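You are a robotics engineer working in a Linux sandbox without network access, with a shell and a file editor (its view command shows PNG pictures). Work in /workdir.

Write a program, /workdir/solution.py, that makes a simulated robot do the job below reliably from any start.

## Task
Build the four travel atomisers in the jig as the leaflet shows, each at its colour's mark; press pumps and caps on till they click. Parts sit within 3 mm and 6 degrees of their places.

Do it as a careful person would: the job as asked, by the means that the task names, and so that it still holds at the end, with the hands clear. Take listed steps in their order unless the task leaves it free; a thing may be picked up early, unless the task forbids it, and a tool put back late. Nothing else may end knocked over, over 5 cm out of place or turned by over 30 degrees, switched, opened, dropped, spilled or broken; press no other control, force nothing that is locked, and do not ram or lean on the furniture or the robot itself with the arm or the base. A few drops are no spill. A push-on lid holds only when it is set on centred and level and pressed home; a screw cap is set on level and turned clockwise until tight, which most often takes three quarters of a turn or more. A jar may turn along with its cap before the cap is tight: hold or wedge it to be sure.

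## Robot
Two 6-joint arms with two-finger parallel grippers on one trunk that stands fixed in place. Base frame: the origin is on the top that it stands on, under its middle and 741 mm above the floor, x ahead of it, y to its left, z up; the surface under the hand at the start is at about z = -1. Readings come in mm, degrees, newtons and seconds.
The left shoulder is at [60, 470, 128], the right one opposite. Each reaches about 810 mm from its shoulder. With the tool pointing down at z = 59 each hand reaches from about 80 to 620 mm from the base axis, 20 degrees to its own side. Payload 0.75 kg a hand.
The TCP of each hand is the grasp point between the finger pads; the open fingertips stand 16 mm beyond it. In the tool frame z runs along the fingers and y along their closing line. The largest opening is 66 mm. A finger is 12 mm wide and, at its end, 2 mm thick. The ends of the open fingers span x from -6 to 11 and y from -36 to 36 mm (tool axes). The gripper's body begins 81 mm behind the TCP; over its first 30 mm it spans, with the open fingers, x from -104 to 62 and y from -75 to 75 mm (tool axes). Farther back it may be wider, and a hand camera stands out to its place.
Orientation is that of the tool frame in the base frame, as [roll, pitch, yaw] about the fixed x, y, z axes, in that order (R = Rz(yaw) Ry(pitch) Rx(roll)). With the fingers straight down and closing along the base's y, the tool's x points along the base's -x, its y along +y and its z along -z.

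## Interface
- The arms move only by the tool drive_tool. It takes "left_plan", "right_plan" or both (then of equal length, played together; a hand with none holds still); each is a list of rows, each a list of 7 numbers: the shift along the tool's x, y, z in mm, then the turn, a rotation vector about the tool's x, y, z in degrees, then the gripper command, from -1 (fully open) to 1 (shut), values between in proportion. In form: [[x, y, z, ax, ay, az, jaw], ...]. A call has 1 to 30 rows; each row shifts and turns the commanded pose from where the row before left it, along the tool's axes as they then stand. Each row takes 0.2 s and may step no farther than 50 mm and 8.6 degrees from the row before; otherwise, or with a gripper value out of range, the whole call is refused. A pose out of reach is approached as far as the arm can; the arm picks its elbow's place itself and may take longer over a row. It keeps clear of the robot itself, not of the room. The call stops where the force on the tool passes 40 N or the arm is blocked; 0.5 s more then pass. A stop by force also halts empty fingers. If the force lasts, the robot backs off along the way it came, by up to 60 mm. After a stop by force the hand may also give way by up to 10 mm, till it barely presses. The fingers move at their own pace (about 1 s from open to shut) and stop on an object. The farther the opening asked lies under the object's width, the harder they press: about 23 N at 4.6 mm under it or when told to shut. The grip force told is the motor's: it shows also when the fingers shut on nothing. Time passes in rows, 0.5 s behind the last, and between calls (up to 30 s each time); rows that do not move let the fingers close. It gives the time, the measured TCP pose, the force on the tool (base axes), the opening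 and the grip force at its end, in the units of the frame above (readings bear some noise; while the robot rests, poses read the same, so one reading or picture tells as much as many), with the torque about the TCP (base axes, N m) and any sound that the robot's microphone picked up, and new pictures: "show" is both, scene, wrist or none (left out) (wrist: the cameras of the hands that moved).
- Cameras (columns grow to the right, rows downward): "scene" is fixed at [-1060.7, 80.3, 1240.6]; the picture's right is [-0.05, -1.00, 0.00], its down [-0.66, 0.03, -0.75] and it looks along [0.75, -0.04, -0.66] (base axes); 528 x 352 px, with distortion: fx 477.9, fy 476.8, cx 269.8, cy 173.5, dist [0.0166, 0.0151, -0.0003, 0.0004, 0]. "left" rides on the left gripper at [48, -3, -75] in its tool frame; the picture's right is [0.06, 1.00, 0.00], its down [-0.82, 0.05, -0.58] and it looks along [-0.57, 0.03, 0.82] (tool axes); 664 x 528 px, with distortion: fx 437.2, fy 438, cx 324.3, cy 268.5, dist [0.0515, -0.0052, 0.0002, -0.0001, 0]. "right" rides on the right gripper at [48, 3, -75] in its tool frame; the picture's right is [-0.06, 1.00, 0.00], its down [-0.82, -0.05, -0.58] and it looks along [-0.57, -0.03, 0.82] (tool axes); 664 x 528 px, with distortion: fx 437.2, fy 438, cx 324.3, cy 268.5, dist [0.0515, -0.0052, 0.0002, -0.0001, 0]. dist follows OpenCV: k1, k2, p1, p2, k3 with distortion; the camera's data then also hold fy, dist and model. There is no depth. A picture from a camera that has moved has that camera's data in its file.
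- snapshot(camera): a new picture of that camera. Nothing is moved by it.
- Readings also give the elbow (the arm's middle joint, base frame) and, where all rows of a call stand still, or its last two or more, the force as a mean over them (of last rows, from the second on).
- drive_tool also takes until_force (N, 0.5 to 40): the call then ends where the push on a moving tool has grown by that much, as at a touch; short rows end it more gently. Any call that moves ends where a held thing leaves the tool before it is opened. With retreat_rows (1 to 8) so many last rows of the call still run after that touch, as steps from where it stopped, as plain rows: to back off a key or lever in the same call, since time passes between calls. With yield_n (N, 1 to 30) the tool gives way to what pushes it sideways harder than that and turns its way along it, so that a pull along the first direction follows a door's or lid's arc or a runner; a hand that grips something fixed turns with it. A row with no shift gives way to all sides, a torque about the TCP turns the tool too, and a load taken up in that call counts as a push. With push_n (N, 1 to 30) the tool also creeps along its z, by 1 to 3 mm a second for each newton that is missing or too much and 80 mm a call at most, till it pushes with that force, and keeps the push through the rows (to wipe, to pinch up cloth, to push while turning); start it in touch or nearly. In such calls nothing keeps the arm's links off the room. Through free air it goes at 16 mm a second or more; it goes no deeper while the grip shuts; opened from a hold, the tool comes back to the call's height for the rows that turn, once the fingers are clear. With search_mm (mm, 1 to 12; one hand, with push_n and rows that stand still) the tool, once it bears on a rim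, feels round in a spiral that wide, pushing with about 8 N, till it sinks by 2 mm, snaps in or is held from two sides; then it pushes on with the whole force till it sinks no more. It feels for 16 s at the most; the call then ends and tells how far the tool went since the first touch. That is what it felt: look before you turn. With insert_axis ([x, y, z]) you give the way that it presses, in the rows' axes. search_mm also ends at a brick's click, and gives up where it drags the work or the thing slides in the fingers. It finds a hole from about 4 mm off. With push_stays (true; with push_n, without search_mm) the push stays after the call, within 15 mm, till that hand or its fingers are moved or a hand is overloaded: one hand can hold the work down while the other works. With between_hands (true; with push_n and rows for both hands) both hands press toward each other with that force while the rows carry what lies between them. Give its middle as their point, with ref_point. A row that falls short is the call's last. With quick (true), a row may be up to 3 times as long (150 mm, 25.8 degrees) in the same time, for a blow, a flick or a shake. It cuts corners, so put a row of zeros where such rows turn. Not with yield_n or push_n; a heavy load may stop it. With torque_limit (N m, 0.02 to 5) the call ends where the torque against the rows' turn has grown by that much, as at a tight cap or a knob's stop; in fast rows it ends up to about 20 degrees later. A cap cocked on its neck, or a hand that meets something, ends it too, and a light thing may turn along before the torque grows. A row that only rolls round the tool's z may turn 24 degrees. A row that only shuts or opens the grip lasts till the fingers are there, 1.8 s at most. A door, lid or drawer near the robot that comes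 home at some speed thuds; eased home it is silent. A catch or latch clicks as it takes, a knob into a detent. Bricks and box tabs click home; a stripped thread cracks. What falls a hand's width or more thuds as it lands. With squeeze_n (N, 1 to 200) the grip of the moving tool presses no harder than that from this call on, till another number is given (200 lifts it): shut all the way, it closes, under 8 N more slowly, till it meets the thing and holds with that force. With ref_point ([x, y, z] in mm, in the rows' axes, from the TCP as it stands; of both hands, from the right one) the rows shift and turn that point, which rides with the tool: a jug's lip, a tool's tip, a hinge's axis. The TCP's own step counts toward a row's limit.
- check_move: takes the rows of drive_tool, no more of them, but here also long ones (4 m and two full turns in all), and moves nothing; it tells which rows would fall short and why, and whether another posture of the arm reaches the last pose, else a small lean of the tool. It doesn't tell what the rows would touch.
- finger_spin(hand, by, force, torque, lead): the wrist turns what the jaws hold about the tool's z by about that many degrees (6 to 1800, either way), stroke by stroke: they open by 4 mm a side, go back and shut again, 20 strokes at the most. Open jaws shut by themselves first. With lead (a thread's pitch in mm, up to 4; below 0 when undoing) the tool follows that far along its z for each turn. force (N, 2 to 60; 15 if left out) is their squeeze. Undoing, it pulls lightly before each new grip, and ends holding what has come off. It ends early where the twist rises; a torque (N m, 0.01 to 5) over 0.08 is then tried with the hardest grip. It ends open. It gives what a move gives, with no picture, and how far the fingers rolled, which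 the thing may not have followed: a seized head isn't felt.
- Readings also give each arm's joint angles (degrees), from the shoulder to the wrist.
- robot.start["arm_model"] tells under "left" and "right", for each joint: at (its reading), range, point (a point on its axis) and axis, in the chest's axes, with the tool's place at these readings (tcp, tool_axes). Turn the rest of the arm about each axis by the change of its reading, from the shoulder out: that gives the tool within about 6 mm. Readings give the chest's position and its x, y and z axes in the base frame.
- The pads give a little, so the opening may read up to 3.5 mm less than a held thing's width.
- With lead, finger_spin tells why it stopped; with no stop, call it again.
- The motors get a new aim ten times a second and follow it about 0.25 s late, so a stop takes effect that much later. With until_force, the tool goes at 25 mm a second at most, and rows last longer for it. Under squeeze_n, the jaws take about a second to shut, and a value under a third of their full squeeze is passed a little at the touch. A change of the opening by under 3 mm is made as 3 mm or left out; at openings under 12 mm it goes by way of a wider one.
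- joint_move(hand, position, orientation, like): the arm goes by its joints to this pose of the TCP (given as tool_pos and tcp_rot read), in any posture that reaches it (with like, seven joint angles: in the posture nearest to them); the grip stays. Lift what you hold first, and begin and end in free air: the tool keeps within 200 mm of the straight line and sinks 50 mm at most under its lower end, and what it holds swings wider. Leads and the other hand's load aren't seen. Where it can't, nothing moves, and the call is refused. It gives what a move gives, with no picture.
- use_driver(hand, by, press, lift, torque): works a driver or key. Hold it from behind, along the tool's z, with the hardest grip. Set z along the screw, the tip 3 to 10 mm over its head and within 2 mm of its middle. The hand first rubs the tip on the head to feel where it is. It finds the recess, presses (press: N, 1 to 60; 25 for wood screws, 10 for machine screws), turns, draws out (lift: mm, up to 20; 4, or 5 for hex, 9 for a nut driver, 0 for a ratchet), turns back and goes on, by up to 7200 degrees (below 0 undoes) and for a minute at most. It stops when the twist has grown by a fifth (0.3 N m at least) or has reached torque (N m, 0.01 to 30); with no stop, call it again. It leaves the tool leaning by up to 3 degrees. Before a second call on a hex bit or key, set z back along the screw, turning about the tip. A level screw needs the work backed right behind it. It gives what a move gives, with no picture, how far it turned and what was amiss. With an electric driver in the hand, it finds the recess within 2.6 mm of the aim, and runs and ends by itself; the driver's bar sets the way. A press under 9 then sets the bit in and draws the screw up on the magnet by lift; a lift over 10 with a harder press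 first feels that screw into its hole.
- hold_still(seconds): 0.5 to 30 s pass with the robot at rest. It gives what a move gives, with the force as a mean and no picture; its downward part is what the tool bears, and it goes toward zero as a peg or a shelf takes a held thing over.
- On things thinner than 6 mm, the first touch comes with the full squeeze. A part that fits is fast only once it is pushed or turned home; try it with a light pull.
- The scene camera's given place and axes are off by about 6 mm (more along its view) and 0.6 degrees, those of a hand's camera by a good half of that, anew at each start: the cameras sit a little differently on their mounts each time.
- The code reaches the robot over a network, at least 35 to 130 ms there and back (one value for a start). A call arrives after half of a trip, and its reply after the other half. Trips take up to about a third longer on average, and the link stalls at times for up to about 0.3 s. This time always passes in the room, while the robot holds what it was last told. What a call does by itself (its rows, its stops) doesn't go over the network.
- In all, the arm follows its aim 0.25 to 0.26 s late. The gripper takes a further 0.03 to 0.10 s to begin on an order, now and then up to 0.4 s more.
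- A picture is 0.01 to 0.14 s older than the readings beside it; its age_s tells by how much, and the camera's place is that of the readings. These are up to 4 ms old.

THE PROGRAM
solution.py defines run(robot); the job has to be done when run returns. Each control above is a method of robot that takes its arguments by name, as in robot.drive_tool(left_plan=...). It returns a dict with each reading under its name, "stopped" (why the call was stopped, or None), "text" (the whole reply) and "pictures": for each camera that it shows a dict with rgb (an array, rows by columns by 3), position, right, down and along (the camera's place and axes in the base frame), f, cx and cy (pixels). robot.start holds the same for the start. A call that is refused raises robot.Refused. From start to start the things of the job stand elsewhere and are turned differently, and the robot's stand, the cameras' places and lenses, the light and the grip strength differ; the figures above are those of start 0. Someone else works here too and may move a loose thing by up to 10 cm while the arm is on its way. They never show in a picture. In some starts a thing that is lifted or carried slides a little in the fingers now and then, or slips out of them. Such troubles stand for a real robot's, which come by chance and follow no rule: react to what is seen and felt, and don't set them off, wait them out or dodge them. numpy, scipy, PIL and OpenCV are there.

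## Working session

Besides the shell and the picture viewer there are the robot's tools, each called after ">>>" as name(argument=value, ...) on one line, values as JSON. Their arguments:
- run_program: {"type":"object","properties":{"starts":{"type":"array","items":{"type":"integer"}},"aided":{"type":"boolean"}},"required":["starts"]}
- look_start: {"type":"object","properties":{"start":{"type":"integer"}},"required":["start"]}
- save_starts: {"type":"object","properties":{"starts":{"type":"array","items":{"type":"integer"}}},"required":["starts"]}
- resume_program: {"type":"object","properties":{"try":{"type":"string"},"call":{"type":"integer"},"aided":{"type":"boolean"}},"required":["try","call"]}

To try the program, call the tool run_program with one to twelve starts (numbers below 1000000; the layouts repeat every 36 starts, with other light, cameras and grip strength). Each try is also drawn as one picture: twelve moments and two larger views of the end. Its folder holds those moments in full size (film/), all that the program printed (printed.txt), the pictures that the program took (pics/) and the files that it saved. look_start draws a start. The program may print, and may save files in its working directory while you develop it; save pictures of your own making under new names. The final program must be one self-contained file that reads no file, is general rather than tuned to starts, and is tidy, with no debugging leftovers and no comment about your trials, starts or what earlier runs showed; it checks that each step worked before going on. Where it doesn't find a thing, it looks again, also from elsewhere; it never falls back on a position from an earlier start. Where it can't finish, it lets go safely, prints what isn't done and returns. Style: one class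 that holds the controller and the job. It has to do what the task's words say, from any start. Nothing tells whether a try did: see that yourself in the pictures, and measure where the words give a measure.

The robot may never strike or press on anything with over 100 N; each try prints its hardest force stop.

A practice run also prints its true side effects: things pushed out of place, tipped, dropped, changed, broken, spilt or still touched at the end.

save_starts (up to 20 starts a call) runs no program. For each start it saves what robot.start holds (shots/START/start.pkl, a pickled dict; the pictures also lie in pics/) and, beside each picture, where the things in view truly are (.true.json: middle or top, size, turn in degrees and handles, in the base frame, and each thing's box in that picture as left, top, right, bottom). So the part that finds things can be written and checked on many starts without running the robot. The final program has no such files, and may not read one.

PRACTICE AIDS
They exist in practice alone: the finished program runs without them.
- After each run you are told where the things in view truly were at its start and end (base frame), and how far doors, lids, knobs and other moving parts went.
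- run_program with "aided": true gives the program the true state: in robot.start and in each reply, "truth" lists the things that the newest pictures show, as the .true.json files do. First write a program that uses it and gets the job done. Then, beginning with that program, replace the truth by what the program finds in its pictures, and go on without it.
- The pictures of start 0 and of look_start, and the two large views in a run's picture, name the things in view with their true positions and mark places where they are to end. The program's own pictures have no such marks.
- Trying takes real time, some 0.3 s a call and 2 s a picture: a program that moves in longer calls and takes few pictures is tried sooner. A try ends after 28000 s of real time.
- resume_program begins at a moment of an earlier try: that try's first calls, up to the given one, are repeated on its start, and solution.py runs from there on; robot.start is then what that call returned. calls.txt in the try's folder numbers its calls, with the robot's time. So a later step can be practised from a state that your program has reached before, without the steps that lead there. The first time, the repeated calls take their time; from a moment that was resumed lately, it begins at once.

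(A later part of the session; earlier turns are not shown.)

```bash
cd /workdir; sed -n 1,560p dev/job.py
```

```text
"""Builds four travel atomisers in their jig: shells, vials, pumps, caps.

Lengths are in mm, angles in degrees, poses are 4x4 matrices in the base frame.
"""
from functools import lru_cache
from itertools import islice, product
from types import SimpleNamespace as Record

import cv2
import numpy as np
from numpy.linalg import inv, norm
from scipy.spatial.transform import Rotation

# ------------------------------------------------------------------ geometry


def shift(x=0.0, y=0.0, z=0.0):
    pose = np.eye(4)
    pose[:3, 3] = x, y, z
    return pose


def turn(x=0.0, y=0.0, z=0.0):
    pose = np.eye(4)
    pose[:3, :3] = cv2.Rodrigues(np.radians([x, y, z], dtype=float))[0]
    return pose


def to_pose(vector):
    pose = turn(*vector[3:])
    pose[:3, 3] = vector[:3]
    return pose


def to_vector(pose):
    return np.concatenate([pose[:3, 3], np.degrees(cv2.Rodrigues(pose[:3, :3])[0].ravel())])


def apply(pose, points):
    return np.asarray(points, float) @ pose[:3, :3].T + pose[:3, 3]


def unit(vectors):
    return vectors / np.maximum(norm(vectors, axis=-1, keepdims=True), 1e-12)


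def bearing(vector):
    return np.degrees(np.arctan2(vector[1], vector[0]))


def grid(*axes):
    return np.stack(np.meshgrid(*axes, indexing="ij"), -1).reshape(-1, len(axes)).astype(float)


def blend(start, end, share):
    step = to_vector(inv(start) @ end)
    return start @ to_pose(step * share)


def box(pose, half):
    return Record(inverse=inv(pose), half=np.array(half, float), round=False)


def cylinder(pose, low, high, radius):
    return Record(inverse=inv(pose @ shift(z=(low + high) / 2)),
                  half=np.array([radius, radius, (high - low) / 2]), round=True)


def placed(solids, pose):
    return [Record(inverse=solid.inverse @ inv(pose), half=solid.half, round=solid.round) for solid in solids]


def distance_to(solids, points):
    """Signed distance of each point from the nearest of these boxes and cylinders."""
    inverses = np.array([solid.inverse for solid in solids])
    local = np.abs(inverses[:, :3, :3] @ points.T + inverses[:, :3, 3:])
    rounds = np.array([solid.round for solid in solids])
    local[rounds, 0] = np.hypot(local[rounds, 0], local[rounds, 1])
    local[rounds, 1] = 0
    excess = local - np.array([solid.half for solid in solids])[..., None]
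    return (norm(np.maximum(excess, 0), axis=1) + np.minimum(excess.max(1), 0)).min(0)


def hidden_by(solid, eye, points, margin=0.0):
    """Which points the solid, grown by the margin, hides from the eye."""
    start, half = apply(solid.inverse, eye), solid.half + margin
    ray = apply(solid.inverse, points) - start + 1e-9
    a, b = (-half - start) / ray, (half - start) / ray
    enter, leave = np.minimum(a, b).max(-1), np.maximum(a, b).min(-1)
    if solid.round:
        square = (ray[..., :2] ** 2).sum(-1)
        nearest = -(ray[..., :2] @ start[:2]) / square
        spread = nearest ** 2 - (start[:2] @ start[:2] - half[0] ** 2) / square
        spread = np.sqrt(np.maximum(spread, 0))
        enter, leave = np.maximum(enter, nearest - spread), np.minimum(leave, nearest + spread)
    return np.maximum(enter, 0) < np.minimum(leave, 1)


# ----------------------------------------------------------------- the robot

SIDE = {"left": -1, "right": 1}
OTHER = {"left": "right", "right": "left"}
UPPER_ARM, FOREARM, HAND_LENGTH = (59.55, 300.0), 300.0, 199.7
JOINT_LOW = np.array([-150, -100, 46, -110, 18, -171])
JOINT_HIGH = np.array([150, 66, 168, 110, 120, 171])
PAD_X, FINGERTIP, FULL_OPENING = 2.5, 16.0, 66.0
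STIFFNESS = np.radians([130, 265, 227, 20, 37, 20])
PINCH = np.array([PAD_X, 0.0, 12.0])
PARKED = np.array([-10.0, -30, 110, 0, 95, 0])
DOWN = turn(y=180)


def shoulder(hand):
    return np.array([60.0, -470.0 * SIDE[hand], 128.0])


def arm_frames(hand, joints):
    """The poses of the elbow and of the tool."""
    side = SIDE[hand]
    elbow = (shift(*shoulder(hand)) @ turn(z=side * joints[0]) @ turn(y=joints[1])
             @ shift(UPPER_ARM[0], 0, UPPER_ARM[1]) @ turn(y=joints[2]))
    tool = (elbow @ shift(z=FOREARM) @ turn(z=side * joints[3]) @ turn(y=joints[4])
            @ turn(z=side * joints[5]) @ shift(z=HAND_LENGTH))
    return elbow, tool


def forward(hand, joints):
    return arm_frames(hand, joints)[1]


def inverse(hand, tool):
    """Elbow-up joint angles for a tool pose; a stretched arm where it is out of reach."""
    side = SIDE[hand]
    wrist = apply(tool, [0, 0, -HAND_LENGTH]) - shoulder(hand)
    upper, span, crank = norm(UPPER_ARM), norm(wrist), bearing(UPPER_ARM[::-1])
    bend, rise = np.degrees(np.arccos(np.clip([
        (span ** 2 - upper ** 2 - FOREARM ** 2) / (2 * upper * FOREARM),
        (span ** 2 + upper ** 2 - FOREARM ** 2) / (2 * upper * span)], -1, 1)))
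    lift = bearing([wrist[2], norm(wrist[:2])]) - rise - crank
    rest = (turn(z=bearing(wrist)) @ turn(y=lift + bend + crank)).T @ tool
    return np.array([side * bearing(wrist), lift, bend + crank, side * bearing(rest[:2, 2]),
                     np.degrees(np.arccos(np.clip(rest[2, 2], -1, 1))),
                     side * bearing([-rest[2, 0], rest[2, 1]])])


def gravity_load(joints):
    """Roughly the torque of the arm's own weight on each joint, N m."""
    lift, fore, roll, pitch = np.radians([joints[1], joints[1] + joints[2], joints[3], joints[4]])
    hand = 0.7 * (np.sin(fore) * np.cos(pitch) + np.cos(fore) * np.sin(pitch) * np.cos(roll))
    elbow = 3.55 * np.sin(fore) + hand
    return np.array([0, 6.3 * np.sin(lift + 0.2) + elbow, elbow,
                     -0.7 * np.sin(fore) * np.sin(pitch) * np.sin(roll),
                     0.7 * (np.cos(fore) * np.sin(pitch) + np.sin(fore) * np.cos(pitch) * np.cos(roll)), 0])


def sag(joints):
    """How far the soft joints rest from their command under the arm's weight."""
    return np.array([0, 0.28, 0, 0, -0.08, 0]) + np.array([0, 0.15, 0.115, 0.9, 0.57, 0]) * gravity_load(joints)


def friction(joints):
    """How far a moving joint trails its command."""
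    load = np.abs(gravity_load(joints))
    return np.array([0.18, 0.57, 0.14, 0.17, 0.27, 0.17]) + np.array([0, 0.085, 0.1, 0, 0, 0]) * load


def within_limits(joints):
    lift, fore = np.radians([joints[1], joints[1] + joints[2]])
    wrist_radius = UPPER_ARM[0] * np.cos(lift) + UPPER_ARM[1] * np.sin(lift) + FOREARM * np.sin(fore)
    return wrist_radius > 100 and (joints > JOINT_LOW).all() and (joints < JOINT_HIGH).all()


def raised(hand, joints, height):
    """The posture with the tool higher by so much, leaning outward where the reach asks for it."""
    tool, waist = forward(hand, joints), turn(z=SIDE[hand] * joints[0])
    for lean in range(0, 40, 4):
        above = waist @ turn(y=-lean) @ waist.T @ tool
        above[:3, 3] = tool[:3, 3] + [0, 0, height]
        if within_limits(inverse(hand, above)):
            return inverse(hand, above)
    return joints


@lru_cache(maxsize=None)
def hand_balls(opening):
    """Balls (x, y, z, radius) that cover the hand, in the tool's frame."""
    balls = [(52, 0, -83, 18), (35, 0, -98, 18), (-86, -10, -117, 31), (-86, 10, -117, 31), (-52, 0, -120, 28),
             (0, 0, -125, 44), (0, 0, -165, 42), (0, 0, -200, 44)]
    balls += [(x, y, -88, 20) for x, y in grid([-11, 11], np.linspace(-60, 60, 6))]
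    for back in (1, 5, 10, 16, 24, 34, 46, 60, 74):
        radius, width = 1 + 0.127 * back, 6 + 0.32 * back
        balls += [(PAD_X + x * (width - radius), y * (opening / 2 + 0.07 * back + radius), FINGERTIP - back, radius)
                  for x, y in grid([-1, 0, 1], [-1, 1])]
    return np.array(balls, float)


def camera_mount(hand):
    return shift(48.2, 2.6 * SIDE[hand], -74.9) @ turn(z=3.4 * SIDE[hand]) @ turn(y=-35.1) @ turn(z=90)


# ------------------------------------------------------------------ the work

COLOURS = ("pink", "gold", "teal", "purple")
TINTS = {"vial": "glass", "pump": "black"}
HUES = {"pink": 340, "gold": 42, "teal": 177, "purple": 272, "glass": 195}
HOLE_Y = np.array([81.0, 27.0, -27.0, -81.0])
HOLE_RADIUS, HOLE_DEPTH, JIG_HEIGHT = 13.8, 15.0, 21.0
MARK_X, MARK_Z, MARK_HALF = -21.0, 1.1, (4.0, 15.0)
JIG_X, JIG_HALF = -2.0, (26.0, 112.0, 10.0)
LEAFLET_LEAN = turn(y=32.5)
MAP_X, MAP_Y, MAP_CELL = np.arange(-80, 760, 4), np.arange(-620, 620, 4), 4.0


def rectangle(x, y, z, half, spacing):
    """Points round a level rectangle and their outward normals."""
    points, normals = [], []
    for axis in (0, 1):
        count = max(3, int(2 * half[1 - axis] / spacing))
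        along = np.linspace(-1, 1, count) * (half[1 - axis] - 1.5)
        for sign in (-1, 1):
            normal = sign * np.eye(3)[axis]
            points.append([x, y, z] + normal * half[axis] + np.outer(along, np.eye(3)[1 - axis]))
            normals.append(np.tile(normal, (count, 1)))
    return np.vstack(points), np.vstack(normals)


def ring(count):
    angle = np.arange(count) * 2 * np.pi / count
    return np.stack([np.cos(angle), np.sin(angle), 0 * angle], -1)


def jig_edges(eye):
    """The jig's clean edges as seen from the eye: points and directions to their brighter side."""
    points, normals = [], []
    for y in HOLE_Y:
        mark, outward = rectangle(MARK_X, y, MARK_Z, MARK_HALF, 2.5)
        points.append(mark)
        normals.append(-outward)
    for edge, outward in [([0, y, 0] + HOLE_RADIUS * ring(36), ring(36)) for y in HOLE_Y] + [
            rectangle(JIG_X, 0, 0, JIG_HALF, 4)]:
        far_side = (unit(eye - edge) * outward).sum(1) < -0.08
        points.append(edge[far_side])
        normals.append(outward[far_side])
    return np.vstack(points), np.vstack(normals)


def turned_shape(sections, rims):
    """A part made of cylinders (low, high, radius) along z, with sharp rims (height, radius)."""
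    circles = [(ring(int(3.2 * radius) + 4), height, radius) for height, radius in rims]
    return Record(sections=sections, length=sections[-1][1], radius=max(section[2] for section in sections),
                  solids=[cylinder(np.eye(4), *section) for section in sections],
                  points=np.vstack([radius * circle + [0, 0, height] for circle, height, radius in circles]),
                  tangents=np.vstack([np.cross([0, 0, 1], circle) for circle, _, _ in circles]))


def block_shape(length, width, height):
    half = np.array([length, width, height]) / 2
    points, tangents = [], []
    for axis in range(3):
        edges = grid(*[np.arange(2 - size, size - 1, 4) if each == axis else [-size, size]
                       for each, size in enumerate(half)])
        points.append(edges + [0, 0, half[2]])
        tangents.append(np.tile(np.eye(3)[axis], (len(edges), 1)))
    return Record(sections=[], length=height, solids=[box(shift(z=half[2]), half)],
                  points=np.vstack(points), tangents=np.vstack(tangents))


def leaflet_shape():
    """The leaflet's board, from the middle of its lower edge, and the prop behind it."""
    edges = [rectangle(0, 157, 0, (210, 157), 8), rectangle(-127, 65, 0, (69, 14), 8)]
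    face = LEAFLET_LEAN[:3, [1, 2, 0]]
    return Record(sections=[], solids=[box(LEAFLET_LEAN @ shift(3, 0, 157), (3, 210, 157)),
                                       box(shift(150, 0, 80), (45, 190, 80))],
                  points=np.vstack([points for points, _ in edges]) @ face.T,
                  tangents=np.vstack([np.cross(normals, [0, 0, 1]) for _, normals in edges]) @ face.T)


def outline(shape, eye):
    """The edges and contours of a shape that show from the eye: points and tangents."""
    points, tangents = [shape.points], [shape.tangents]
    for low, high, radius in shape.sections:
        if norm(eye[:2]) > 1.5 * radius:
            heights = np.arange(low + 1.5, high - 1, 2.0 / max(norm(unit(eye)[:2]), 0.2))
            for side in (-1, 1):
                angle = np.radians(bearing(eye)) + side * np.arccos(radius / norm(eye[:2]))
                points.append(grid([radius * np.cos(angle)], [radius * np.sin(angle)], heights))
                tangents.append(grid([0], [0], np.ones(len(heights))))
    points, tangents = np.vstack(points), np.vstack(tangents)
    shown = ~np.any([hidden_by(solid, eye, points + 0.5 * unit(eye - points), -0.35) for solid in shape.solids], 0)
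    return points[shown], tangents[shown]


SHAPES = {
    "shell": turned_shape([(0.6, 49.8, 12.88), (49.8, 57, 10.75)],
                          [(0.8, 12.88), (49.6, 12.88), (50, 10.75), (57.4, 10.6), (56.9, 9)]),
    "vial": turned_shape([(0, 61, 8.47), (61, 69.5, 6.15)],
                         [(0.8, 8.4), (54.4, 8.65), (59.4, 8.7), (62.5, 6.25), (70, 6.2), (69.4, 3.9)]),
    "pump": turned_shape([(0, 54, 1.2), (54, 63.5, 9.05), (63.5, 77.6, 5.4)],
                         [(54, 8.9), (64.1, 8.25), (64.4, 5.42), (77.5, 5.4)]),
    "cap": turned_shape([(0, 44, 13)], [(0, 13), (0, 11.5), (43.5, 13)]),
    "vial rack": block_shape(190, 48, 28),
    "pump rack": block_shape(190, 52, 60),
    "leaflet": leaflet_shape(),
}


KINDS = ("shell", "vial", "pump", "cap")
# grip: height of the pinch over the part's foot; width: there; seat: height of the foot over the hole's floor;
# depth: from where it enters to its seat; proud: how far it rests above the seat until it is pressed;
# body: the section that has the part's colour; match: the share of its outline that a picture must confirm.
BUILD = {
    "shell": Record(grip=37, width=26, seat=0, depth=16, proud=0, body=0, match=0.55),
    "vial": Record(grip=60, width=17, seat=3, depth=55, proud=0, body=0, match=0.5),
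    "pump": Record(grip=72.5, width=11, seat=12, depth=61, proud=2, body=2, match=0.55),
    "cap": Record(grip=30, width=26, seat=50, depth=40, proud=2, body=0, match=0.55),
}
RACK_SLOTS, RACK_FLOOR = (-72, -24, 24, 72), {"vial": 5, "pump": 6}
LEANS = (-130, -110, -90, -70, -55, -45, -30, -15, 0, 10, 20, 30, 45, 55, 70, 90, 110, 130)
SPREAD = 14


def place_at(pose, depth=0, hosts=(), hole=None, slot=None):
    """Where a part rests: how deep it sits there, the parts under it, the jig's hole or the rack's slot."""
    return Record(pose=pose, depth=depth, hosts=hosts, hole=hole, slot=slot)


def lying(pose):
    return abs(pose[2, 2]) < 0.7


def middle_of(part, pose):
    return apply(pose, [0, 0, SHAPES[part.kind].length / 2])


def on_table(point):
    return -120 < point[0] < 680 and abs(point[1]) < 620


def coloured(rgb, colour, saturation):
    """1 where the pixels have the colour, fading to 0."""
    hue, strength, value = cv2.split(cv2.cvtColor(rgb.astype(np.float32), cv2.COLOR_RGB2HSV))
    if colour == "black":
        return np.clip((75 - value) / 20, 0, 1) * (strength < 0.4)
    if colour == "glass":
        strength = 3.5 * strength
    off = 180 - np.abs(180 - np.abs(hue - HUES[colour]))
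    return (np.clip((32 - off) / 8, 0, 1) * np.clip((strength - saturation) / 0.1 + 0.5, 0, 1)
            * np.clip((strength * value - 6) / 6, 0, 1))


def sample(image, pixels):
    shape = pixels.shape[:-1]
    pixels = np.clip(pixels, -9, 9999).astype(np.float32).reshape(-1, shape[-1], 2)
    return cv2.remap(image, pixels, None, cv2.INTER_LINEAR).reshape(shape + image.shape[2:])


Setback = RuntimeError


class AtomiserBuilder:
    """The controller of both arms and the job."""

    def __init__(self, robot):
        self.robot = robot
        self.reading = robot.start
        self.sent = {hand: self.read_pose(hand) for hand in SIDE}
        self.adrift = set()
        self.jaw = {hand: FULL_OPENING for hand in SIDE}
        self.errors = {hand: np.zeros(18) for hand in SIDE}
        self.drift = {hand: np.zeros(6) for hand in SIDE}
        self.white = {}
        self.heard = ""
        self.jig = None
        self.marks = []
        self.jig_sightings = []
        self.table = -5.0
        self.views = []
        self.parts = [Record(kind=kind, colour=TINTS.get(kind, colour), slot=slot if kind in RACK_FLOOR else None,
                             pose=None, depth=0, sure=False, done=False, misses=0)
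                      for kind in KINDS for colour, slot in zip(COLOURS, RACK_SLOTS)]
        self.stacks = [[] for _ in HOLE_Y]
        self.fixtures = {}
        self.load = {hand: None for hand in SIDE}
        self.active = None
        self.random = np.random.default_rng(0)

    # ---------------------------------------------------------- kinematics

    def read_pose(self, hand):
        pose = shift(*self.reading[hand + "_tool_pos"])
        pose[:3, :3] = Rotation.from_euler("xyz", self.reading[hand + "_tcp_rot"], degrees=True).as_matrix()
        return pose

    def joints(self, hand):
        return inverse(hand, self.read_pose(hand))

    def opening(self, hand):
        return self.reading[hand + "_grip_width"]

    def tool(self, hand, joints=None):
        """Where the tool truly is at these joint readings."""
        return forward(hand, self.true_joints(hand, self.joints(hand) if joints is None else joints))

    def true_joints(self, hand, joints):
        return joints + self.errors[hand][:6] + self.errors[hand][6:12] * gravity_load(joints)

    def joints_for(self, hand, tool):
        """The joint readings at which the tool truly has this pose."""
        joints, errors = inverse(hand, tool), self.errors[hand]
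        return joints - errors[:6] - errors[6:12] * gravity_load(joints - errors[:6])

    def mount(self, hand):
        return camera_mount(hand) @ to_pose(self.errors[hand][12:])

    def camera(self, view):
        return self.tool(view.hand, view.joints) @ self.mount(view.hand)

    # -------------------------------------------------------------- motion

    def drive(self, hand, poses, **options):
        """Sends commanded poses as rows; tells whether they ran without a stop."""
        jaw = float(1 - 2 * self.jaw[hand] / FULL_OPENING)
        for first in range(0, len(poses), 30):
            path = [self.sent[hand], *poses[first:first + 30]]
            rows = [[*to_vector(inv(a) @ b).tolist(), jaw] for a, b in zip(path, path[1:])]
            self.reading = self.robot.drive_tool(**{hand + "_plan": rows}, **options)
            self.sent[hand] = path[-1]
            self.heard += self.reading["text"]
            astray = norm(self.read_pose(hand)[:3, 3] - self.sent[hand][:3, 3]) > 70
            stopped = self.reading["stopped"] or "out of reach" in self.reading["text"] or astray
            if stopped or hand in self.adrift:
                self.synchronise(hand)
            if self.load[hand] and not self.holding(hand, self.load[hand].part.kind):
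                raise Setback("the %s has slipped out of the fingers" % self.load[hand].part.kind)
            if stopped:
                return False
        return True

    def drive_joints(self, hand, waypoints, step=35.0, rest=0):
        """Moves the command through joint angles, no more than step mm a row."""
        poses, start = [], inverse(hand, self.sent[hand])
        for end in waypoints:
            count = 1
            while True:
                path = [forward(hand, joints) for joints in np.linspace(start, end, count + 1)]
                steps = np.array([to_vector(inv(a) @ b) for a, b in zip(path, path[1:])])
                excess = max(norm(steps[:, :3], axis=1).max() / step, norm(steps[:, 3:], axis=1).max() / 8.3)
                if excess <= 1:
                    break
                count = max(count + 1, int(count * excess))
            poses += path[1:]
            start = end
        return self.drive(hand, poses + poses[-1:] * rest)

    def synchronise(self, hand):
        """Makes the robot's commanded pose a known one, where the arm now rests."""
        pose = self.sent[hand] = forward(hand, self.neutral(hand, self.joints(hand)))
        try:
            self.reading = self.robot.joint_move(
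                hand=hand, position=pose[:3, 3].tolist(),
                orientation=Rotation.from_matrix(pose[:3, :3]).as_euler("xyz", degrees=True).tolist(),
                like=list(self.reading[hand + "_joint angles"]))
            self.adrift.discard(hand)
        except self.robot.Refused:
            self.adrift.add(hand)

    def neutral(self, hand, joints):
        """The command that just bears the arm's weight at these joint angles."""
        return joints - sag(joints) - self.drift[hand]

    def lead(self, hand, start, end, share=1.0):
        """The command that brings the joints from start to end against their friction."""
        return self.neutral(hand, end) + share * friction(end) * np.clip((end - start) / 0.04, -1, 1)

    def glide(self, hand, tool, step=10.0, rest=0):
        """Moves the tool along a straight line."""
        start = self.tool(hand)
        change = to_vector(inv(start) @ tool)
        count = int(max(norm(change[:3]) / step, norm(change[3:]) / 6)) + 1
        path = [self.joints_for(hand, blend(start, tool, share)) for share in np.linspace(0, 1, count + 1)]
        return self.drive_joints(hand, [self.lead(hand, a, b, 0.85) for a, b in zip(path, path[1:])], 45, rest)

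    def set_jaws(self, hand, opening):
        self.jaw[hand] = opening
        self.drive(hand, [self.sent[hand]] * 3)

    def joint_step(self, hand, point, goal):
        """The change of waist, shoulder and wrist pitch that brings a point of the tool to the goal,
        and how far each of these moves it."""
        joints, now = self.joints(hand), apply(self.tool(hand), point)
        slopes = self.slopes(hand, joints, point)
        step = np.zeros(6)
        step[[0, 1, 4]] = np.linalg.solve(slopes[:, [0, 1, 4]], goal - now)
        return step, np.abs(step) * norm(slopes, axis=0)

    def slopes(self, hand, joints, point):
        """How a point of the tool moves with each joint, mm a degree."""
        places = np.array([apply(self.tool(hand, joints + 0.1 * change), point) for change in np.eye(7, 6)])
        return (places[:6] - places[6]).T / 0.1

    def nudge(self, hand, step):
        """Turns some joints a little and leaves the rest to stick; learns how the command drifts."""
        before, way = self.joints(hand), np.sign(step)
        command = self.neutral(hand, before + step) + friction(before) * np.where(way, way, [0, 0.4, 0, 0, 0, 0])
        if self.drive_joints(hand, [command]):
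            after = self.joints(hand)
            moved = np.abs(after - before) > [0.06, 0.1, 0.15, 0.12, 0.15, 0.2]
            surplus = after - command - sag(after) + np.sign(after - before) * friction(after) - self.drift[hand]
            self.drift[hand] += np.where(moved, 0.35 * np.clip(surplus, -0.4, 0.4), -way * [0.035, 0.15, 0, 0, 0.07, 0])
            self.drift[hand] = np.clip(self.drift[hand], -0.6, 0.6)

    def align(self, hand, point, goal, tolerance):
        """Brings a point of the tool to where turning the shoulder alone will lower it on to the goal."""
        for attempt in range(12):
            step, lengths = self.joint_step(hand, point, goal)
            if attempt and norm(lengths[[0, 4]]) < tolerance * (1 + attempt / 10):
                break
            self.nudge(hand, step * (lengths > 0.6 * tolerance) * [1, 0, 0, 0, 1, 0])

    def rise(self, hand, point, height):
        """Lifts a point of the tool by the shoulder alone till it is above that height."""
        for _ in range(6):
            if apply(self.tool(hand), point)[2] < height:
                self.nudge(hand, np.eye(6)[1] * -0.25)

    def sink(self, hand, point, height):
        """Lowers a point of the tool by the shoulder alone, till it is at that height or something bears it;
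        gives how far it stays above."""
        drift, stuck = self.drift[hand].copy(), 0
        gap = lowest = apply(self.tool(hand), point)[2] - height
        while gap > 1 and stuck < 3:
            rate = -self.slopes(hand, self.joints(hand), point)[2, 1]
            self.nudge(hand, np.eye(6)[1] * np.clip(gap / rate, 0.15 * (1 + stuck), 0.45))
            gap = apply(self.tool(hand), point)[2] - height
            stuck, lowest = 0 if gap < lowest - 0.7 else stuck + 1, min(gap, lowest)
        if stuck:
            self.drift[hand] = drift
        return gap

    # ---------------------------------------------------- keeping clear

    def obstacles(self, without=(), guesses=True):
        """Solids for all that is known on the table, and for the room that what isn't found yet may take."""
        solids = [cylinder(shift(), -20, 42, 54), cylinder(shift(), 42, 140, 45), cylinder(shift(), 140, 900, 32)]
        for hand in SIDE:
            base = shift(*shoulder(hand)[:2])
            solids += [cylinder(base, -20, 70, 80), cylinder(base, 70, 150, 104)]
        for name, pose in self.fixtures.items():
            solids += placed(SHAPES[name].solids, pose)
        for part in self.parts:
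            if part.pose is not None and not any(part is other for other in without):
                solids += placed(SHAPES[part.kind].solids, part.pose)
        if self.jig is not None:
            solids.append(box(self.jig @ shift(JIG_X, 0, -9), JIG_HALF))
            solids.append(box(self.jig @ shift(JIG_X, 0, -17), (24, 132, 4)))
        if guesses and "leaflet" not in self.fixtures:
            solids += [box(shift(720, 0, 0), (300, 450, 270)), box(shift(650, 0, 0), (300, 450, 150))]
        return solids

    def clearance(self, hand, postures, solids, opening=FULL_OPENING, load=None):
```

```bash
cd /workdir; sed -n 560,1080p dev/job.py
```

```text
    def clearance(self, hand, postures, solids, opening=FULL_OPENING, load=None):
        """The room between the solids and the forearm, hand and load, for each posture."""
        balls = hand_balls(round(opening))
        if load is not None:
            balls = np.vstack([balls] + [[*apply(load.held, [0, 0, height]), radius]
                                         for low, high, radius in SHAPES[load.part.kind].sections
                                         for height in np.linspace(low + radius / 2, high - radius / 2, 4)])
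        centres = []
        for joints in postures:
            elbow, tool = arm_frames(hand, self.true_joints(hand, joints))
            centres += [apply(tool, balls[:, :3]), elbow[:3, 3] + np.outer(np.arange(0, 300, 50), elbow[:3, 2])]
        radii = np.append(balls[:, 3], np.full(6, 42))
        return (distance_to(solids, np.vstack(centres)).reshape(len(postures), -1) - radii).min(1)

    def route(self, hand, start, end):
        """Joint waypoints from start to end with the most room round the hand."""
        solids, load, opening = self.obstacles(), self.load[hand], max(self.opening(hand), self.jaw[hand])
        unseen = [box(shift(z=self.table + (25 if self.missing() else -10)), (2000, 2000, 50))]
        ends = np.array([forward(hand, joints)[:2, 3] for joints in (start, end)])

        def shortfall(waypoints):
            path = np.vstack([np.linspace(a, b, int(np.abs((b - a) / [2, 2, 2, 4, 4, 8]).max()) + 2)
                              for a, b in zip([start] + waypoints, waypoints)])
            away = norm(np.array([forward(hand, joints)[:2, 3] for joints in path])[:, None] - ends, axis=-1)
            lacks = []
            for things, climb in [(solids, 0.15), (unseen, 1.0)]:
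                room = self.clearance(hand, path, things, opening, load)
                lacks.append(np.minimum((room[[0, -1]] - 3 + climb * away).min(1), 25) - room)
            return np.max(lacks)

        def by_way_of(first, hubs, last):
            return ([raised(hand, start, first)] if first > 0 else []) + hubs + (
                [raised(hand, end, last)] if last > 0 else []) + [end]

        def candidates():
            for first, last in [(0, 0), (40, 0), (0, 40), (40, 40), (90, 0), (0, 90), (90, 90), (140, 140)]:
                yield by_way_of(first, [], last)
            for _ in range(60):
                share, radius, height, first, last = self.random.uniform([0, 170, 190, -40, -40], [1, 400, 330, 120, 120])
                between = start + share * (end - start)
                between[0] = min(between[0], self.random.uniform(45, 110))
                hub = inverse(hand, shift(*shoulder(hand)[:2]) @ turn(z=SIDE[hand] * between[0])
                              @ shift(radius, 0, height) @ turn(y=-10) @ DOWN @ turn(z=SIDE[hand] * between[5]))
                yield by_way_of(first, [hub], last)

        tried = []
        for waypoints in candidates():
            tried.append((shortfall(waypoints), waypoints))
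            if tried[-1][0] <= 0:
                break
        lack, waypoints = min(tried, key=lambda each: each[0])
        if lack > 18:
            raise Setback("the %s arm finds no free way" % hand)
        return waypoints

    def travel(self, hand, joints):
        """Brings the arm to a posture through free air, with the other arm out of the way."""
        if self.active == OTHER[hand]:
            self.park(self.active)
        self.active = hand
        for _ in range(3):
            for waypoint in self.route(hand, self.joints(hand), joints):
                start = self.joints(hand)
                path = [self.lead(hand, start, start + share * (waypoint - start), 0.8) for share in (0.02, 1)]
                if not self.drive_joints(hand, path):
                    break
            else:
                return
        raise Setback("the %s arm is blocked" % hand)

    def park(self, hand):
        self.travel(hand, PARKED)
        self.active = None

    def loose(self):
        """The parts that no hand holds."""
        return [part for part in self.parts if not any(load and load.part is part for load in self.load.values())]

    def vantages(self, hand, point, distance, lowest):
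        """Postures, in random order, from which the hand's camera has the point in clear view."""
        solids = self.obstacles()
        screens = [solid for solid in solids if distance_to([solid], point[None])[0] > 3]
        for _ in range(2500):
            rotation = (turn(z=self.random.uniform(-180, 180)) @ turn(y=self.random.uniform(-40, 30))
                        @ turn(x=self.random.normal() * 10) @ DOWN)
            eye = point - apply(rotation @ turn(y=-18), [0, 0, distance * self.random.uniform(0.9, 1.1)])
            tool = shift(*(eye - apply(rotation, camera_mount(hand)[:3, 3]))) @ rotation
            joints = self.joints_for(hand, tool)
            if (within_limits(joints) and tool[2, 3] > self.table + lowest
                    and self.clearance(hand, [joints], solids)[0] > 22
                    and not any(hidden_by(solid, eye, point[None], 2)[0] for solid in screens)):
                yield Record(hand=hand, joints=joints, sight=unit(point - eye))

    def look_at(self, point, distance, hands=SIDE, lowest=120, cost=None):
        """Goes to the handiest vantage of a point and takes a picture; None where there is no vantage."""
        point = np.array(point, float)

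        def effort(vantage):
            change = np.abs((vantage.joints - self.joints(vantage.hand)) * [1, 1, 1, 0.7, 0.7, 0.5]).max()
            return (change + 60 * (vantage.hand != self.active)) / 100 + (cost(vantage) if cost else 0)

        options = [each for hand in hands for each in islice(self.vantages(hand, point, distance, lowest), 60)]
        if not options:
            return None
        best = min(options, key=effort)
        self.jaw[best.hand] = FULL_OPENING
        self.travel(best.hand, best.joints)
        return self.look(best.hand)

    # -------------------------------------------------------------- seeing

    def look(self, hand):
        """Takes a picture with the hand at rest."""
        self.drive(hand, [self.sent[hand]] * 2, show="wrist")
        return self.make_view(hand, self.reading["pictures"][hand])

    def make_view(self, hand, picture):
        view = Record(hand=hand, joints=self.joints(hand), opening=self.opening(hand),
                      focal=np.array([picture["f"], picture.get("fy", picture["f"])]),
                      centre=np.array([picture["cx"], picture["cy"]]),
                      distortion=np.array(picture.get("dist", np.zeros(5)), float))
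        raw = np.asarray(picture["rgb"])
        view.free = self.finger_mask(view, raw.shape[:2])
        if hand not in self.white:
            pixels = raw[view.free > 0][::7].astype(float) + 1
            pixels = pixels[(pixels.max(1) < 250) & (pixels.min(1) > 50)]
            self.white[hand] = np.median(pixels / pixels.mean(1, keepdims=True), 0)
        view.rgb = cv2.transform(raw, np.diag(self.white[hand].min() / self.white[hand]))
        return view

    def finger_mask(self, view, shape):
        """255 where the fingers leave the picture free."""
        mask = np.full(shape, 255, np.uint8)
        calibrated = any(seen.view.hand == view.hand for seen in self.jig_sightings)
        margin = 1.2 if calibrated else 5.0
        blade = np.vstack([grid([-3 - margin, 8 + margin], [-margin, 2 + margin], [16.5 + margin]),
                           grid([-22 - margin, 24 + margin], [4.5 - margin, 24 + margin], [-48])])
        root = grid([-22 - margin, 25.5 + margin], [4.5 - margin, 26], [-48, -60])
        for side in (-1, 1):
            for corners in (blade, root):
                corners = (corners + [0, view.opening / 2, 0]) * [1, side, 1]
                pixels = self.project(view, apply(inv(self.mount(view.hand)), corners))
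                cv2.fillConvexPoly(mask, cv2.convexHull(np.clip(pixels, -9999, 9999).astype(np.int32)), 0)
        mask[:2] = mask[-2:] = mask[:, :2] = mask[:, -2:] = 0
        return mask

    @staticmethod
    def project(view, points):
        """Pixels of points given in the camera's frame."""
        flat = points[..., :2] / np.maximum(points[..., 2:], 1.0)
        square = np.minimum((flat ** 2).sum(-1, keepdims=True), 1.2)
        return flat * (1 + view.distortion[0] * square + view.distortion[1] * square ** 2) * view.focal + view.centre

    def on_plane(self, view, pixels, height):
        """Where the rays of these pixels meet a level plane."""
        bent = (np.asarray(pixels, float) - view.centre) / view.focal
        flat = bent
        for _ in range(3):
            square = (flat ** 2).sum(-1, keepdims=True)
            flat = bent / (1 + view.distortion[0] * square + view.distortion[1] * square ** 2)
        camera = self.camera(view)
        rays = np.concatenate([flat, np.ones_like(square)], -1) @ camera[:3, :3].T
        return camera[:3, 3] + rays * (height - camera[2, 3]) / np.minimum(rays[..., 2:], -0.05)

    @staticmethod
    def colour_mask(view, colour, saturation=0.3):
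        """1 where the picture has the colour, fading to 0."""
        return coloured(cv2.GaussianBlur(view.rgb.astype(np.float32), (0, 0), 0.9), colour, saturation)

    def match_edges(self, view, image, seen_from, points, tangents, reach, signed):
        """Seeks the picture's edge across each model point: its pixel, normal and strength."""
        pixels = self.project(view, apply(seen_from, points))
        along = unit(self.project(view, apply(seen_from, points + 0.1 * tangents)) - pixels)
        normals = np.stack([along[:, 1], -along[:, 0]], -1)
        offsets = np.arange(-reach - 1.5, reach + 1.6, 0.5)
        line = pixels[:, None] + offsets[:, None] * normals[:, None]
        profile = sample(image, line)
        slope = profile[:, 4:] - profile[:, :-4]
        slope = slope if signed else norm(slope, axis=-1)
        offsets = offsets[3:-3]
        before, peak, after = slope[:, :-2], slope[:, 1:-1], slope[:, 2:]
        merit = np.where((peak >= before) & (peak > after), peak, 0) / (1 + (offsets / reach) ** 2)
        best = np.arange(len(points)), merit.argmax(1)
        bend = np.minimum(before[best] - 2 * peak[best] + after[best], -1e-6)
        found = offsets[best[1]] + np.clip(0.25 * (before[best] - after[best]) / bend, -0.5, 0.5)
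        strength = merit[best] * (sample(view.free, line).min(1) == 255)
        return pixels + found[:, None] * normals, normals, strength

    def edge_equations(self, view, seen_from, points, pixels, normals):
        """Misfit of model points across their edges, and its slope by the model's own shift and turn."""
        local = apply(seen_from, points)
        misfit = ((self.project(view, local) - pixels) * normals).sum(1)
        pull = np.column_stack([normals, -(normals * local[:, :2]).sum(1) / local[:, 2]])
        pull = (pull * view.focal[0] / local[:, 2:]) @ seen_from[:3, :3]
        return misfit, np.hstack([pull, np.radians(np.cross(points, pull))])

    def fit(self, shape, pose, views, pivot, doubt, screens=(), held=False):
        """Fits a shape's pose to pictures; returns it and the share of its outline that agrees.

        doubt bounds the shift and turn along the pivot's axes. With held, poses are in the tool's frame.
        """
        doubt = np.array(doubt, float) + 0.01
        offset = inv(pivot) @ pose
        cameras = [self.mount(view.hand) if held else self.camera(view) for view in views]
        images = [cv2.GaussianBlur(view.rgb.astype(np.float32), (0, 0), 0.8) for view in views]

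        def shown(view, camera, change):
            now = pivot @ to_pose(change) @ offset
            points, tangents = outline(shape, (inv(now) @ camera)[:3, 3])
            clear = sample(view.free, self.project(view, apply(inv(camera) @ now, points))) == 255
            for solid in screens:
                clear &= ~hidden_by(solid, camera[:3, 3], apply(now, points), -0.3)
            return apply(offset, points[clear]), tangents[clear] @ offset[:3, :3].T

        def refine(change):
            prior, agreeing = np.diag((2 / doubt) ** 2), []
            for reach in (7, 5, 3, 2, 2):
                matches = []
                for view, camera, image in zip(views, cameras, images):
                    points, tangents = shown(view, camera, change)
                    if len(points) > 12:
                        seen_from = inv(camera) @ pivot
                        matches.append((view, seen_from, points, *self.match_edges(
                            view, image, seen_from @ to_pose(change), points, tangents, reach, False)))
                if not matches:
                    return pose, 0.0
                for _ in range(2):
                    information, pull, agreeing = prior, prior @ change, []
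                    for view, seen_from, points, pixels, across, strength in matches:
                        misfit, slope = self.edge_equations(view, seen_from @ to_pose(change), points, pixels, across)
                        weight = np.clip((strength - 4) / 16, 0, 1) / (1 + (3 * misfit / reach) ** 2)
                        information = information + slope.T * weight @ slope
                        pull = pull + slope.T @ (weight * misfit)
                        agreeing.append((strength > 7) & (np.abs(misfit) < 1.2))
                    change = change - np.linalg.solve(information, pull)
            return pivot @ to_pose(change) @ offset, np.concatenate(agreeing).mean()

        points, tangents = shown(views[-1], cameras[-1], np.zeros(6))
        starts = self.likely_changes(views[-1], inv(cameras[-1]) @ pivot, points, tangents, doubt)
        return max((refine(change) for change in starts), key=lambda result: result[1])

    def likely_changes(self, view, seen_from, points, tangents, doubt):
        """Tries a grid of shifts and turns of an outline; gives the few that meet the most contrast."""
        if len(points) < 12:
            return [np.zeros(6)]
        points, tangents = points[::len(points) // 90 + 1], tangents[::len(points) // 90 + 1]
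        pixels = self.project(view, apply(seen_from, points))
        across = unit(self.project(view, apply(seen_from, points + 0.1 * tangents)) - pixels)[:, ::-1] * [1, -1]
        rate = np.sqrt((self.edge_equations(view, seen_from, points, pixels, across)[1] ** 2).mean(0)) + 1e-6
        step = 2.0
        while np.prod(2 * np.floor(doubt * rate / step) + 1) > 3000:
            step *= 1.15
        changes = grid(*[np.arange(-count, count + 1) for count in np.floor(doubt * rate / step)]) * step / rate
        turns = Rotation.from_rotvec(changes[:, 3:], degrees=True).as_matrix()
        pixels = self.project(view, apply(seen_from, points @ turns.transpose(0, 2, 1) + changes[:, None, :3]))
        image = cv2.GaussianBlur(view.rgb.astype(np.float32), (0, 0), 1.0)
        contrast = norm(sample(image, pixels + step * across) - sample(image, pixels - step * across), axis=-1)
< truncated lines 258-270 >
...ormals = jig_edges(inv(seen_from)[:3, 3])
        weight = np.where(points[::2, 2] > 0, 1.0, 0.4)
        light = np.log(cv2.GaussianBlur(view.rgb.max(2).astype(np.float32), (0, 0), 1.2) + 10)
        bright, dark = (self.project(view, apply(seen_from, (points + side * normals)[::2] + moves[:, None]))
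                        for side in (1.8, -1.8))
        free = np.minimum(sample(view.free, bright), sample(view.free, dark)) == 255
        return (np.clip(sample(light, bright) - sample(light, dark), -0.3, 0.3) * free) @ weight / (0.3 * weight.sum())

    def spot_jig(self, view):
        """The best guess at the jig in this picture, starting from any of its marks: (score, pose)."""
        best = 0.0, None
        moves = grid([-2, 0, 2], [-2, 0, 2], [0])
        for colour in COLOURS:
            mask = (self.colour_mask(view, colour, 0.18) > 0.5) & (view.free > 0)
            for contour in cv2.findContours(mask.astype(np.uint8), cv2.RETR_EXTERNAL, cv2.CHAIN_APPROX_SIMPLE)[0]:
                if cv2.contourArea(contour) < 60:
                    continue
                for height in self.table + np.array([8, 20, 32]):
                    flat = self.on_plane(view, contour[:, 0], height)[:, :2].astype(np.float32)
                    middle, size, angle = cv2.minAreaRect(flat)
                    if not (24 < max(size) < 38 and 4 < min(size) < 13):
                        continue
                    angle += 90 * (size[0] > size[1])
                    for yaw, y in grid(angle + np.array([-2, 0, 2, 178, 180, 182]), HOLE_Y):
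                        pose = shift(*middle, height) @ turn(z=yaw) @ shift(-MARK_X, -y)
                        scores = self.jig_contrast(view, pose, moves)
                        if scores.max() > best[0]:
                            best = scores.max(), pose @ shift(*moves[scores.argmax()])
        return best

    def read_marks(self, view, seen_from):
        """The colour of the mark at each hole; None where it doesn't show."""
        pixels = self.project(view, apply(seen_from, grid([MARK_X], HOLE_Y, [MARK_Z])[:, None]
                                          + grid([-1.5, 1.5], np.linspace(-12, 12, 7), [0])))
        shares = np.array([(sample(self.colour_mask(view, colour, 0.13), pixels) * (sample(view.free, pixels) == 255)).mean(1)
                           for colour in COLOURS])
        return [COLOURS[share.argmax()] if share.max() > 0.4 else None for share in shares.T]

    def sight_jig(self, view, pose, doubt, screens=()):
        """Measures the jig's pose in a picture, up to doubt mm from where it is expected, and keeps it."""
        if doubt > 3:
            span = np.arange(-doubt, doubt + 1, 2.0)
            moves = grid(span, span, np.linspace(-0.5, 0.5, 5) * doubt)
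            pose = pose @ shift(*moves[self.jig_contrast(view, pose, moves).argmax()])
        start = inv(self.camera(view)) @ pose
        points, normals = jig_edges(inv(start)[:3, 3])
        clear = sample(view.free, self.project(view, apply(start, points))) == 255
        for solid in screens:
            clear &= ~hidden_by(solid, self.camera(view)[:3, 3], apply(pose, points))
        if clear.sum() < 50:
            return False
        points, tangents = points[clear], np.cross(normals[clear], [0, 0, 1])
        light = cv2.GaussianBlur(view.rgb.max(2).astype(np.float32), (0, 0), 0.7)
        prior, change = np.diag(np.array([1, 1, 1, 4, 4, 4]) / doubt) ** 2, np.zeros(6)
        for reach in (8, 6, 4, 3, 2, 2) if doubt > 3 else (5, 3, 2, 2):
            pixels, across, strength = self.match_edges(
                view, light, start @ to_pose(change), points, tangents, reach, True)
            for _ in range(3):
                misfit, slope = self.edge_equations(view, start @ to_pose(change), points, pixels, across)
                weight = (strength > 4) / (1 + (4 * misfit / reach) ** 2)
                information = slope.T * weight @ slope
                change -= np.linalg.solve(information + prior, slope.T @ (weight * misfit) + prior @ change)
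        agreeing = (strength > 4) & (np.abs(misfit) < 1)
        if agreeing.sum() < 45 or agreeing.mean() < 0.55:
            return False
        marks = self.read_marks(view, start @ to_pose(change))
        if not self.marks and set(marks) == set(COLOURS):
            self.marks, self.jig = marks, pose
        if sum(1 if seen == known else -1 for seen, known in zip(marks, self.marks) if seen) <= 0:
            return False
        spread = inv(information + 1e-3 * np.eye(6)) + np.diag([0.2, 0.2, 0.3, 0.1, 0.4, 0.06]) ** 2
        self.jig_sightings.append(Record(view=Record(hand=view.hand, joints=view.joints),
                                         slope=None, seen=start @ to_pose(change), weight=np.linalg.cholesky(inv(spread)).T))
        return True

    def calibrate(self, afresh=False):
        """Fits the jig's place and the arms' joint offsets, give and camera mounts to all sightings."""
        usual = [0.6, 0.8, 0.8, 2, 2, 2, 0.01, 0.05, 0.1, 0.4, 0.4, 0.01, 2.5, 2.5, 3.5, 0.4, 0.4, 0.4]
        usual = np.array([1e3] * 4 + usual * 2)
        columns = {"left": np.arange(4, 22), "right": np.arange(22, 40)}

        def adopt(values):
            self.jig = shift(*values[:3]) @ turn(z=values[3])
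            self.table = values[2] - JIG_HEIGHT
            self.errors = {hand: values[columns[hand]] for hand in SIDE}

        def misfit(seen):
            return seen.weight @ to_vector(inv(self.camera(seen.view) @ seen.seen) @ self.jig)

        values = np.concatenate([self.jig[:3, 3], [bearing(self.jig[:, 0])], self.errors["left"], self.errors["right"]])
        for _ in range(2):
            information, pull = np.diag(usual ** -2.0), values / usual ** 2
            for seen in self.jig_sightings:
                adopt(values)
                seen.misfit = misfit(seen)
                if seen.slope is None or afresh:
                    seen.slope = np.zeros((6, len(values)))
                    for column in [0, 1, 2, 3, *columns[seen.view.hand]]:
                        adopt(values + 0.05 * (np.arange(len(values)) == column))
                        seen.slope[:, column] = (misfit(seen) - seen.misfit) / 0.05
            slopes = np.array([seen.slope for seen in self.jig_sightings])
            misfits = np.array([seen.misfit for seen in self.jig_sightings])
            trust = np.ones(len(slopes))
            for scale in (1000, 300, 100, 40, 40, 40):
                step = np.linalg.solve(information + np.einsum("n,nij,nik->jk", trust, slopes, slopes),
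                                       pull + np.einsum("n,nij,ni->j", trust, slopes, misfits))
                trust = 1 / (1 + ((misfits - slopes @ step) ** 2).sum(1) / scale) ** 2
            values = values - step
        adopt(values)

    def measure_jig(self, view):
        """Adds a picture of the bare jig to the calibration; tells whether it showed the jig well."""
        self.views.append(view)
        if self.jig is None or not self.sight_jig(view, self.jig, 16):
            score, view.jig_guess = self.spot_jig(view)
            if score < 0.2 or not self.sight_jig(view, view.jig_guess, 10):
                return False
        self.calibrate()
        return True

    def find_jig(self, hand):
        """Looks over the middle of the table until this hand's camera has measured the jig."""
        def broadside(vantage):
            return 2 * abs(forward(hand, vantage.joints)[0, 1]) + self.random.uniform(0, 0.3)

        for x, y in grid([240, 150, 340], [30, 170, -120]):
            point = [x, y, self.table] if self.jig is None else apply(self.jig, [0, 0, 6])
            for _ in range(3):
                view = self.look_at(point, 320, [hand], 190, broadside)
                if view is not None and self.measure_jig(view):
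                    return
                if view is None or view.jig_guess is None:
                    break
                point = apply(view.jig_guess, [0, 0, 6])
        raise Setback("the jig is not found")

    def learn_arm(self, hand):
        """Views the jig from all round, which tells the errors of this arm's readings."""
        self.find_jig(hand)
        rolls = np.linspace(-150, 150, 10) * (-1 if self.joints(hand)[5] > 0 else 1)
        for number, roll in enumerate([*rolls, *rolls[::-1]]):
            wanted = np.array([25 * (-1) ** number, 75 + 30 * (-1) ** (number // 2), roll])
            view = self.look_at(apply(self.jig, [0, 20 * self.random.normal(), 6]), 210, [hand], 110,
                                lambda vantage: norm((vantage.joints[3:] - wanted) / [30, 30, 20]))
            if view is not None:
                self.measure_jig(view)
            if number >= 9 and sum(seen.view.hand == hand for seen in self.jig_sightings) > 10:
                break
        self.calibrate(afresh=True)

    # ------------------------------------------------------ finding things

    def pixels_of(self, view, points):
        """The pixels of points in the base frame, and which of them the picture shows."""
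        pixels = self.project(view, apply(inv(self.camera(view)), points))
        return pixels, sample(view.free, pixels) == 255

    def mosaic(self, views, images, height):
        """The mean of the pictures' values over a level plane; what lies in that plane stays sharp."""
        cells = grid(MAP_X, MAP_Y, [self.table + height]).reshape(len(MAP_X), -1, 3)
        total, count = 0.0, 0.15
        for view, image in zip(views, images):
            pixels, shown = self.pixels_of(view, cells)
            weight = shown * unit(self.camera(view)[:3, 3] - cells)[..., 2] ** 2
            total, count = total + weight * sample(image, pixels), count + weight
        return (total / count).astype(np.float32)

    def best_place(self, stencil, yaws, allowed):
        """The pose on the table at which a stencil of (mosaic, points, weight) scores most: (score, pose)."""
        best = -np.inf, None
        for yaw in yaws:
            scores = np.where(allowed, 0.0, -9).reshape(len(MAP_X), -1)
            for mosaic, points, weight in stencil:
                kernel = np.zeros((121, 121), np.float32)
                cells = np.round(apply(turn(z=yaw), points)[:, :2] / MAP_CELL).astype(int) + 60
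                np.add.at(kernel, tuple(cells.T), weight / len(points))
                scores = scores + cv2.filter2D(mosaic, -1, kernel, borderType=cv2.BORDER_CONSTANT)
            if scores.max() > best[0]:
                row, column = np.unravel_index(scores.argmax(), scores.shape)
                best = scores.max(), shift(MAP_X[row], MAP_Y[column], self.table) @ turn(z=yaw)
        return best

    def clearest(self, views, points, count, screens=()):
        """The pictures that show these points best, the very best last."""
        merits = []
        for view in views:
            eye, shown = self.camera(view)[:3, 3], self.pixels_of(view, points)[1]
            for solid in screens if shown.any() else ():
                shown &= ~hidden_by(solid, eye, points, -1)
            merits.append((shown.mean() > 0.25) * shown.mean() ** 2 / norm(points.mean(0) - eye))
        return [views[index] for index in np.argsort(merits)[-count:] if merits[index] > 0]

    def confirm_fixture(self, name, pose, views, least):
        """Keeps a fixture's pose if at least this share of its outline agrees with the pictures."""
        views = self.clearest(views, apply(pose, SHAPES[name].points), 4)
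        guesses = [pose @ shift(along) for along in (0, -16, 16) if views]
        pose, agreement = max((self.fit(SHAPES[name], guess, views, guess, [9, 9, 0, 0, 0, 4]) for guess in guesses),
                              key=lambda fit: fit[1], default=(pose, 0.0))
        if agreement > least:
            self.fixtures[name] = pose
        return agreement > least

    def find_leaflet(self, views):
        """Seeks the row of dark drawings between blank paper low on the leaning board."""
        def lightness():
            for view in views:
                light = view.rgb.max(2).astype(np.float32) + 5
                yield np.clip(np.log(light / np.median(light[view.free > 0][::9])), -0.6, 0.1)

        stencil = []
        for rise, span, weight in [(22, (-200, 200), 0.6), (57, (-190, 85), -1), (108, (-200, -60), 0.6)]:
            points = apply(LEAFLET_LEAN, grid([0], np.linspace(*span, 40), [rise]))
            stencil.append((self.mosaic(views, lightness(), points[0, 2]), points, weight))
        score, pose = self.best_place(stencil, np.arange(-48, 49, 3), grid(MAP_X, MAP_Y)[:, 0] > self.jig[0, 3] + 40)
        if score > 0.33:
            self.confirm_fixture("leaflet", pose, views, 0.3)

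    def find_rack(self, name, views):
        """Seeks a wooden block of the rack's size."""
        half = SHAPES[name].solids[0].half
        wood = self.mosaic(views, (self.colour_mask(view, "gold", 0.24) for view in views), 2 * half[2] - 1)
        cells = grid(MAP_X, MAP_Y, [self.table + 20])
        allowed = (cells[:, 0] > 40) & (cells[:, 0] < 600) & (np.abs(cells[:, 1]) < 520)
        for other, pose in self.fixtures.items():
            allowed &= distance_to(placed(SHAPES[other].solids, pose), cells) > 20
        stencil = [(wood, rectangle(0, 0, 0, half + margin, 4)[0], weight) for margin, weight in [(-6, 1), (7, -1)]]
        for _ in range(3):
            score, pose = self.best_place(stencil, np.arange(0, 180, 4), allowed)
            if score < 0.3 or self.confirm_fixture(name, pose, views, 0.45):
                return
            allowed &= norm(cells[:, :2] - pose[:2, 3], axis=1) > 25

    def resting(self, kind, x, y, yaw=None):
        """The pose of a part with its middle over this place: upright, or lying with its top toward the yaw."""
        shape = SHAPES[kind]
        if yaw is None:
            return shift(x, y, self.table)
        return shift(x, y, self.table + shape.radius) @ turn(z=yaw) @ turn(y=90) @ shift(z=-shape.length / 2)

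    def blob_poses(self, view, part):
        """Poses of the part that would explain the patches of its colour: (mismatch in mm, pose)."""
        low, high, radius = SHAPES[part.kind].sections[BUILD[part.kind].body]
        body = np.vstack([radius * ring(16) + [0, 0, height] for height in (low, high)])
        directions, eye = ring(16)[:, :2], self.camera(view)[:3, 3]
        for saturation in (0.3, 0.66) if part.colour == "gold" else (0.26,):
            mask = ((self.colour_mask(view, part.colour, saturation) > 0.5) & (view.free > 0)).astype(np.uint8)
            mask = cv2.morphologyEx(cv2.medianBlur(mask, 5), cv2.MORPH_CLOSE, np.ones((7, 7)))
            for contour in cv2.findContours(mask, cv2.RETR_EXTERNAL, cv2.CHAIN_APPROX_SIMPLE)[0]:
                if cv2.contourArea(contour) < 0.5 * radius * (high - low):
                    continue
                extent = (contour[:, 0] @ directions.T).max(0)
                centre = extent @ directions / 8
```

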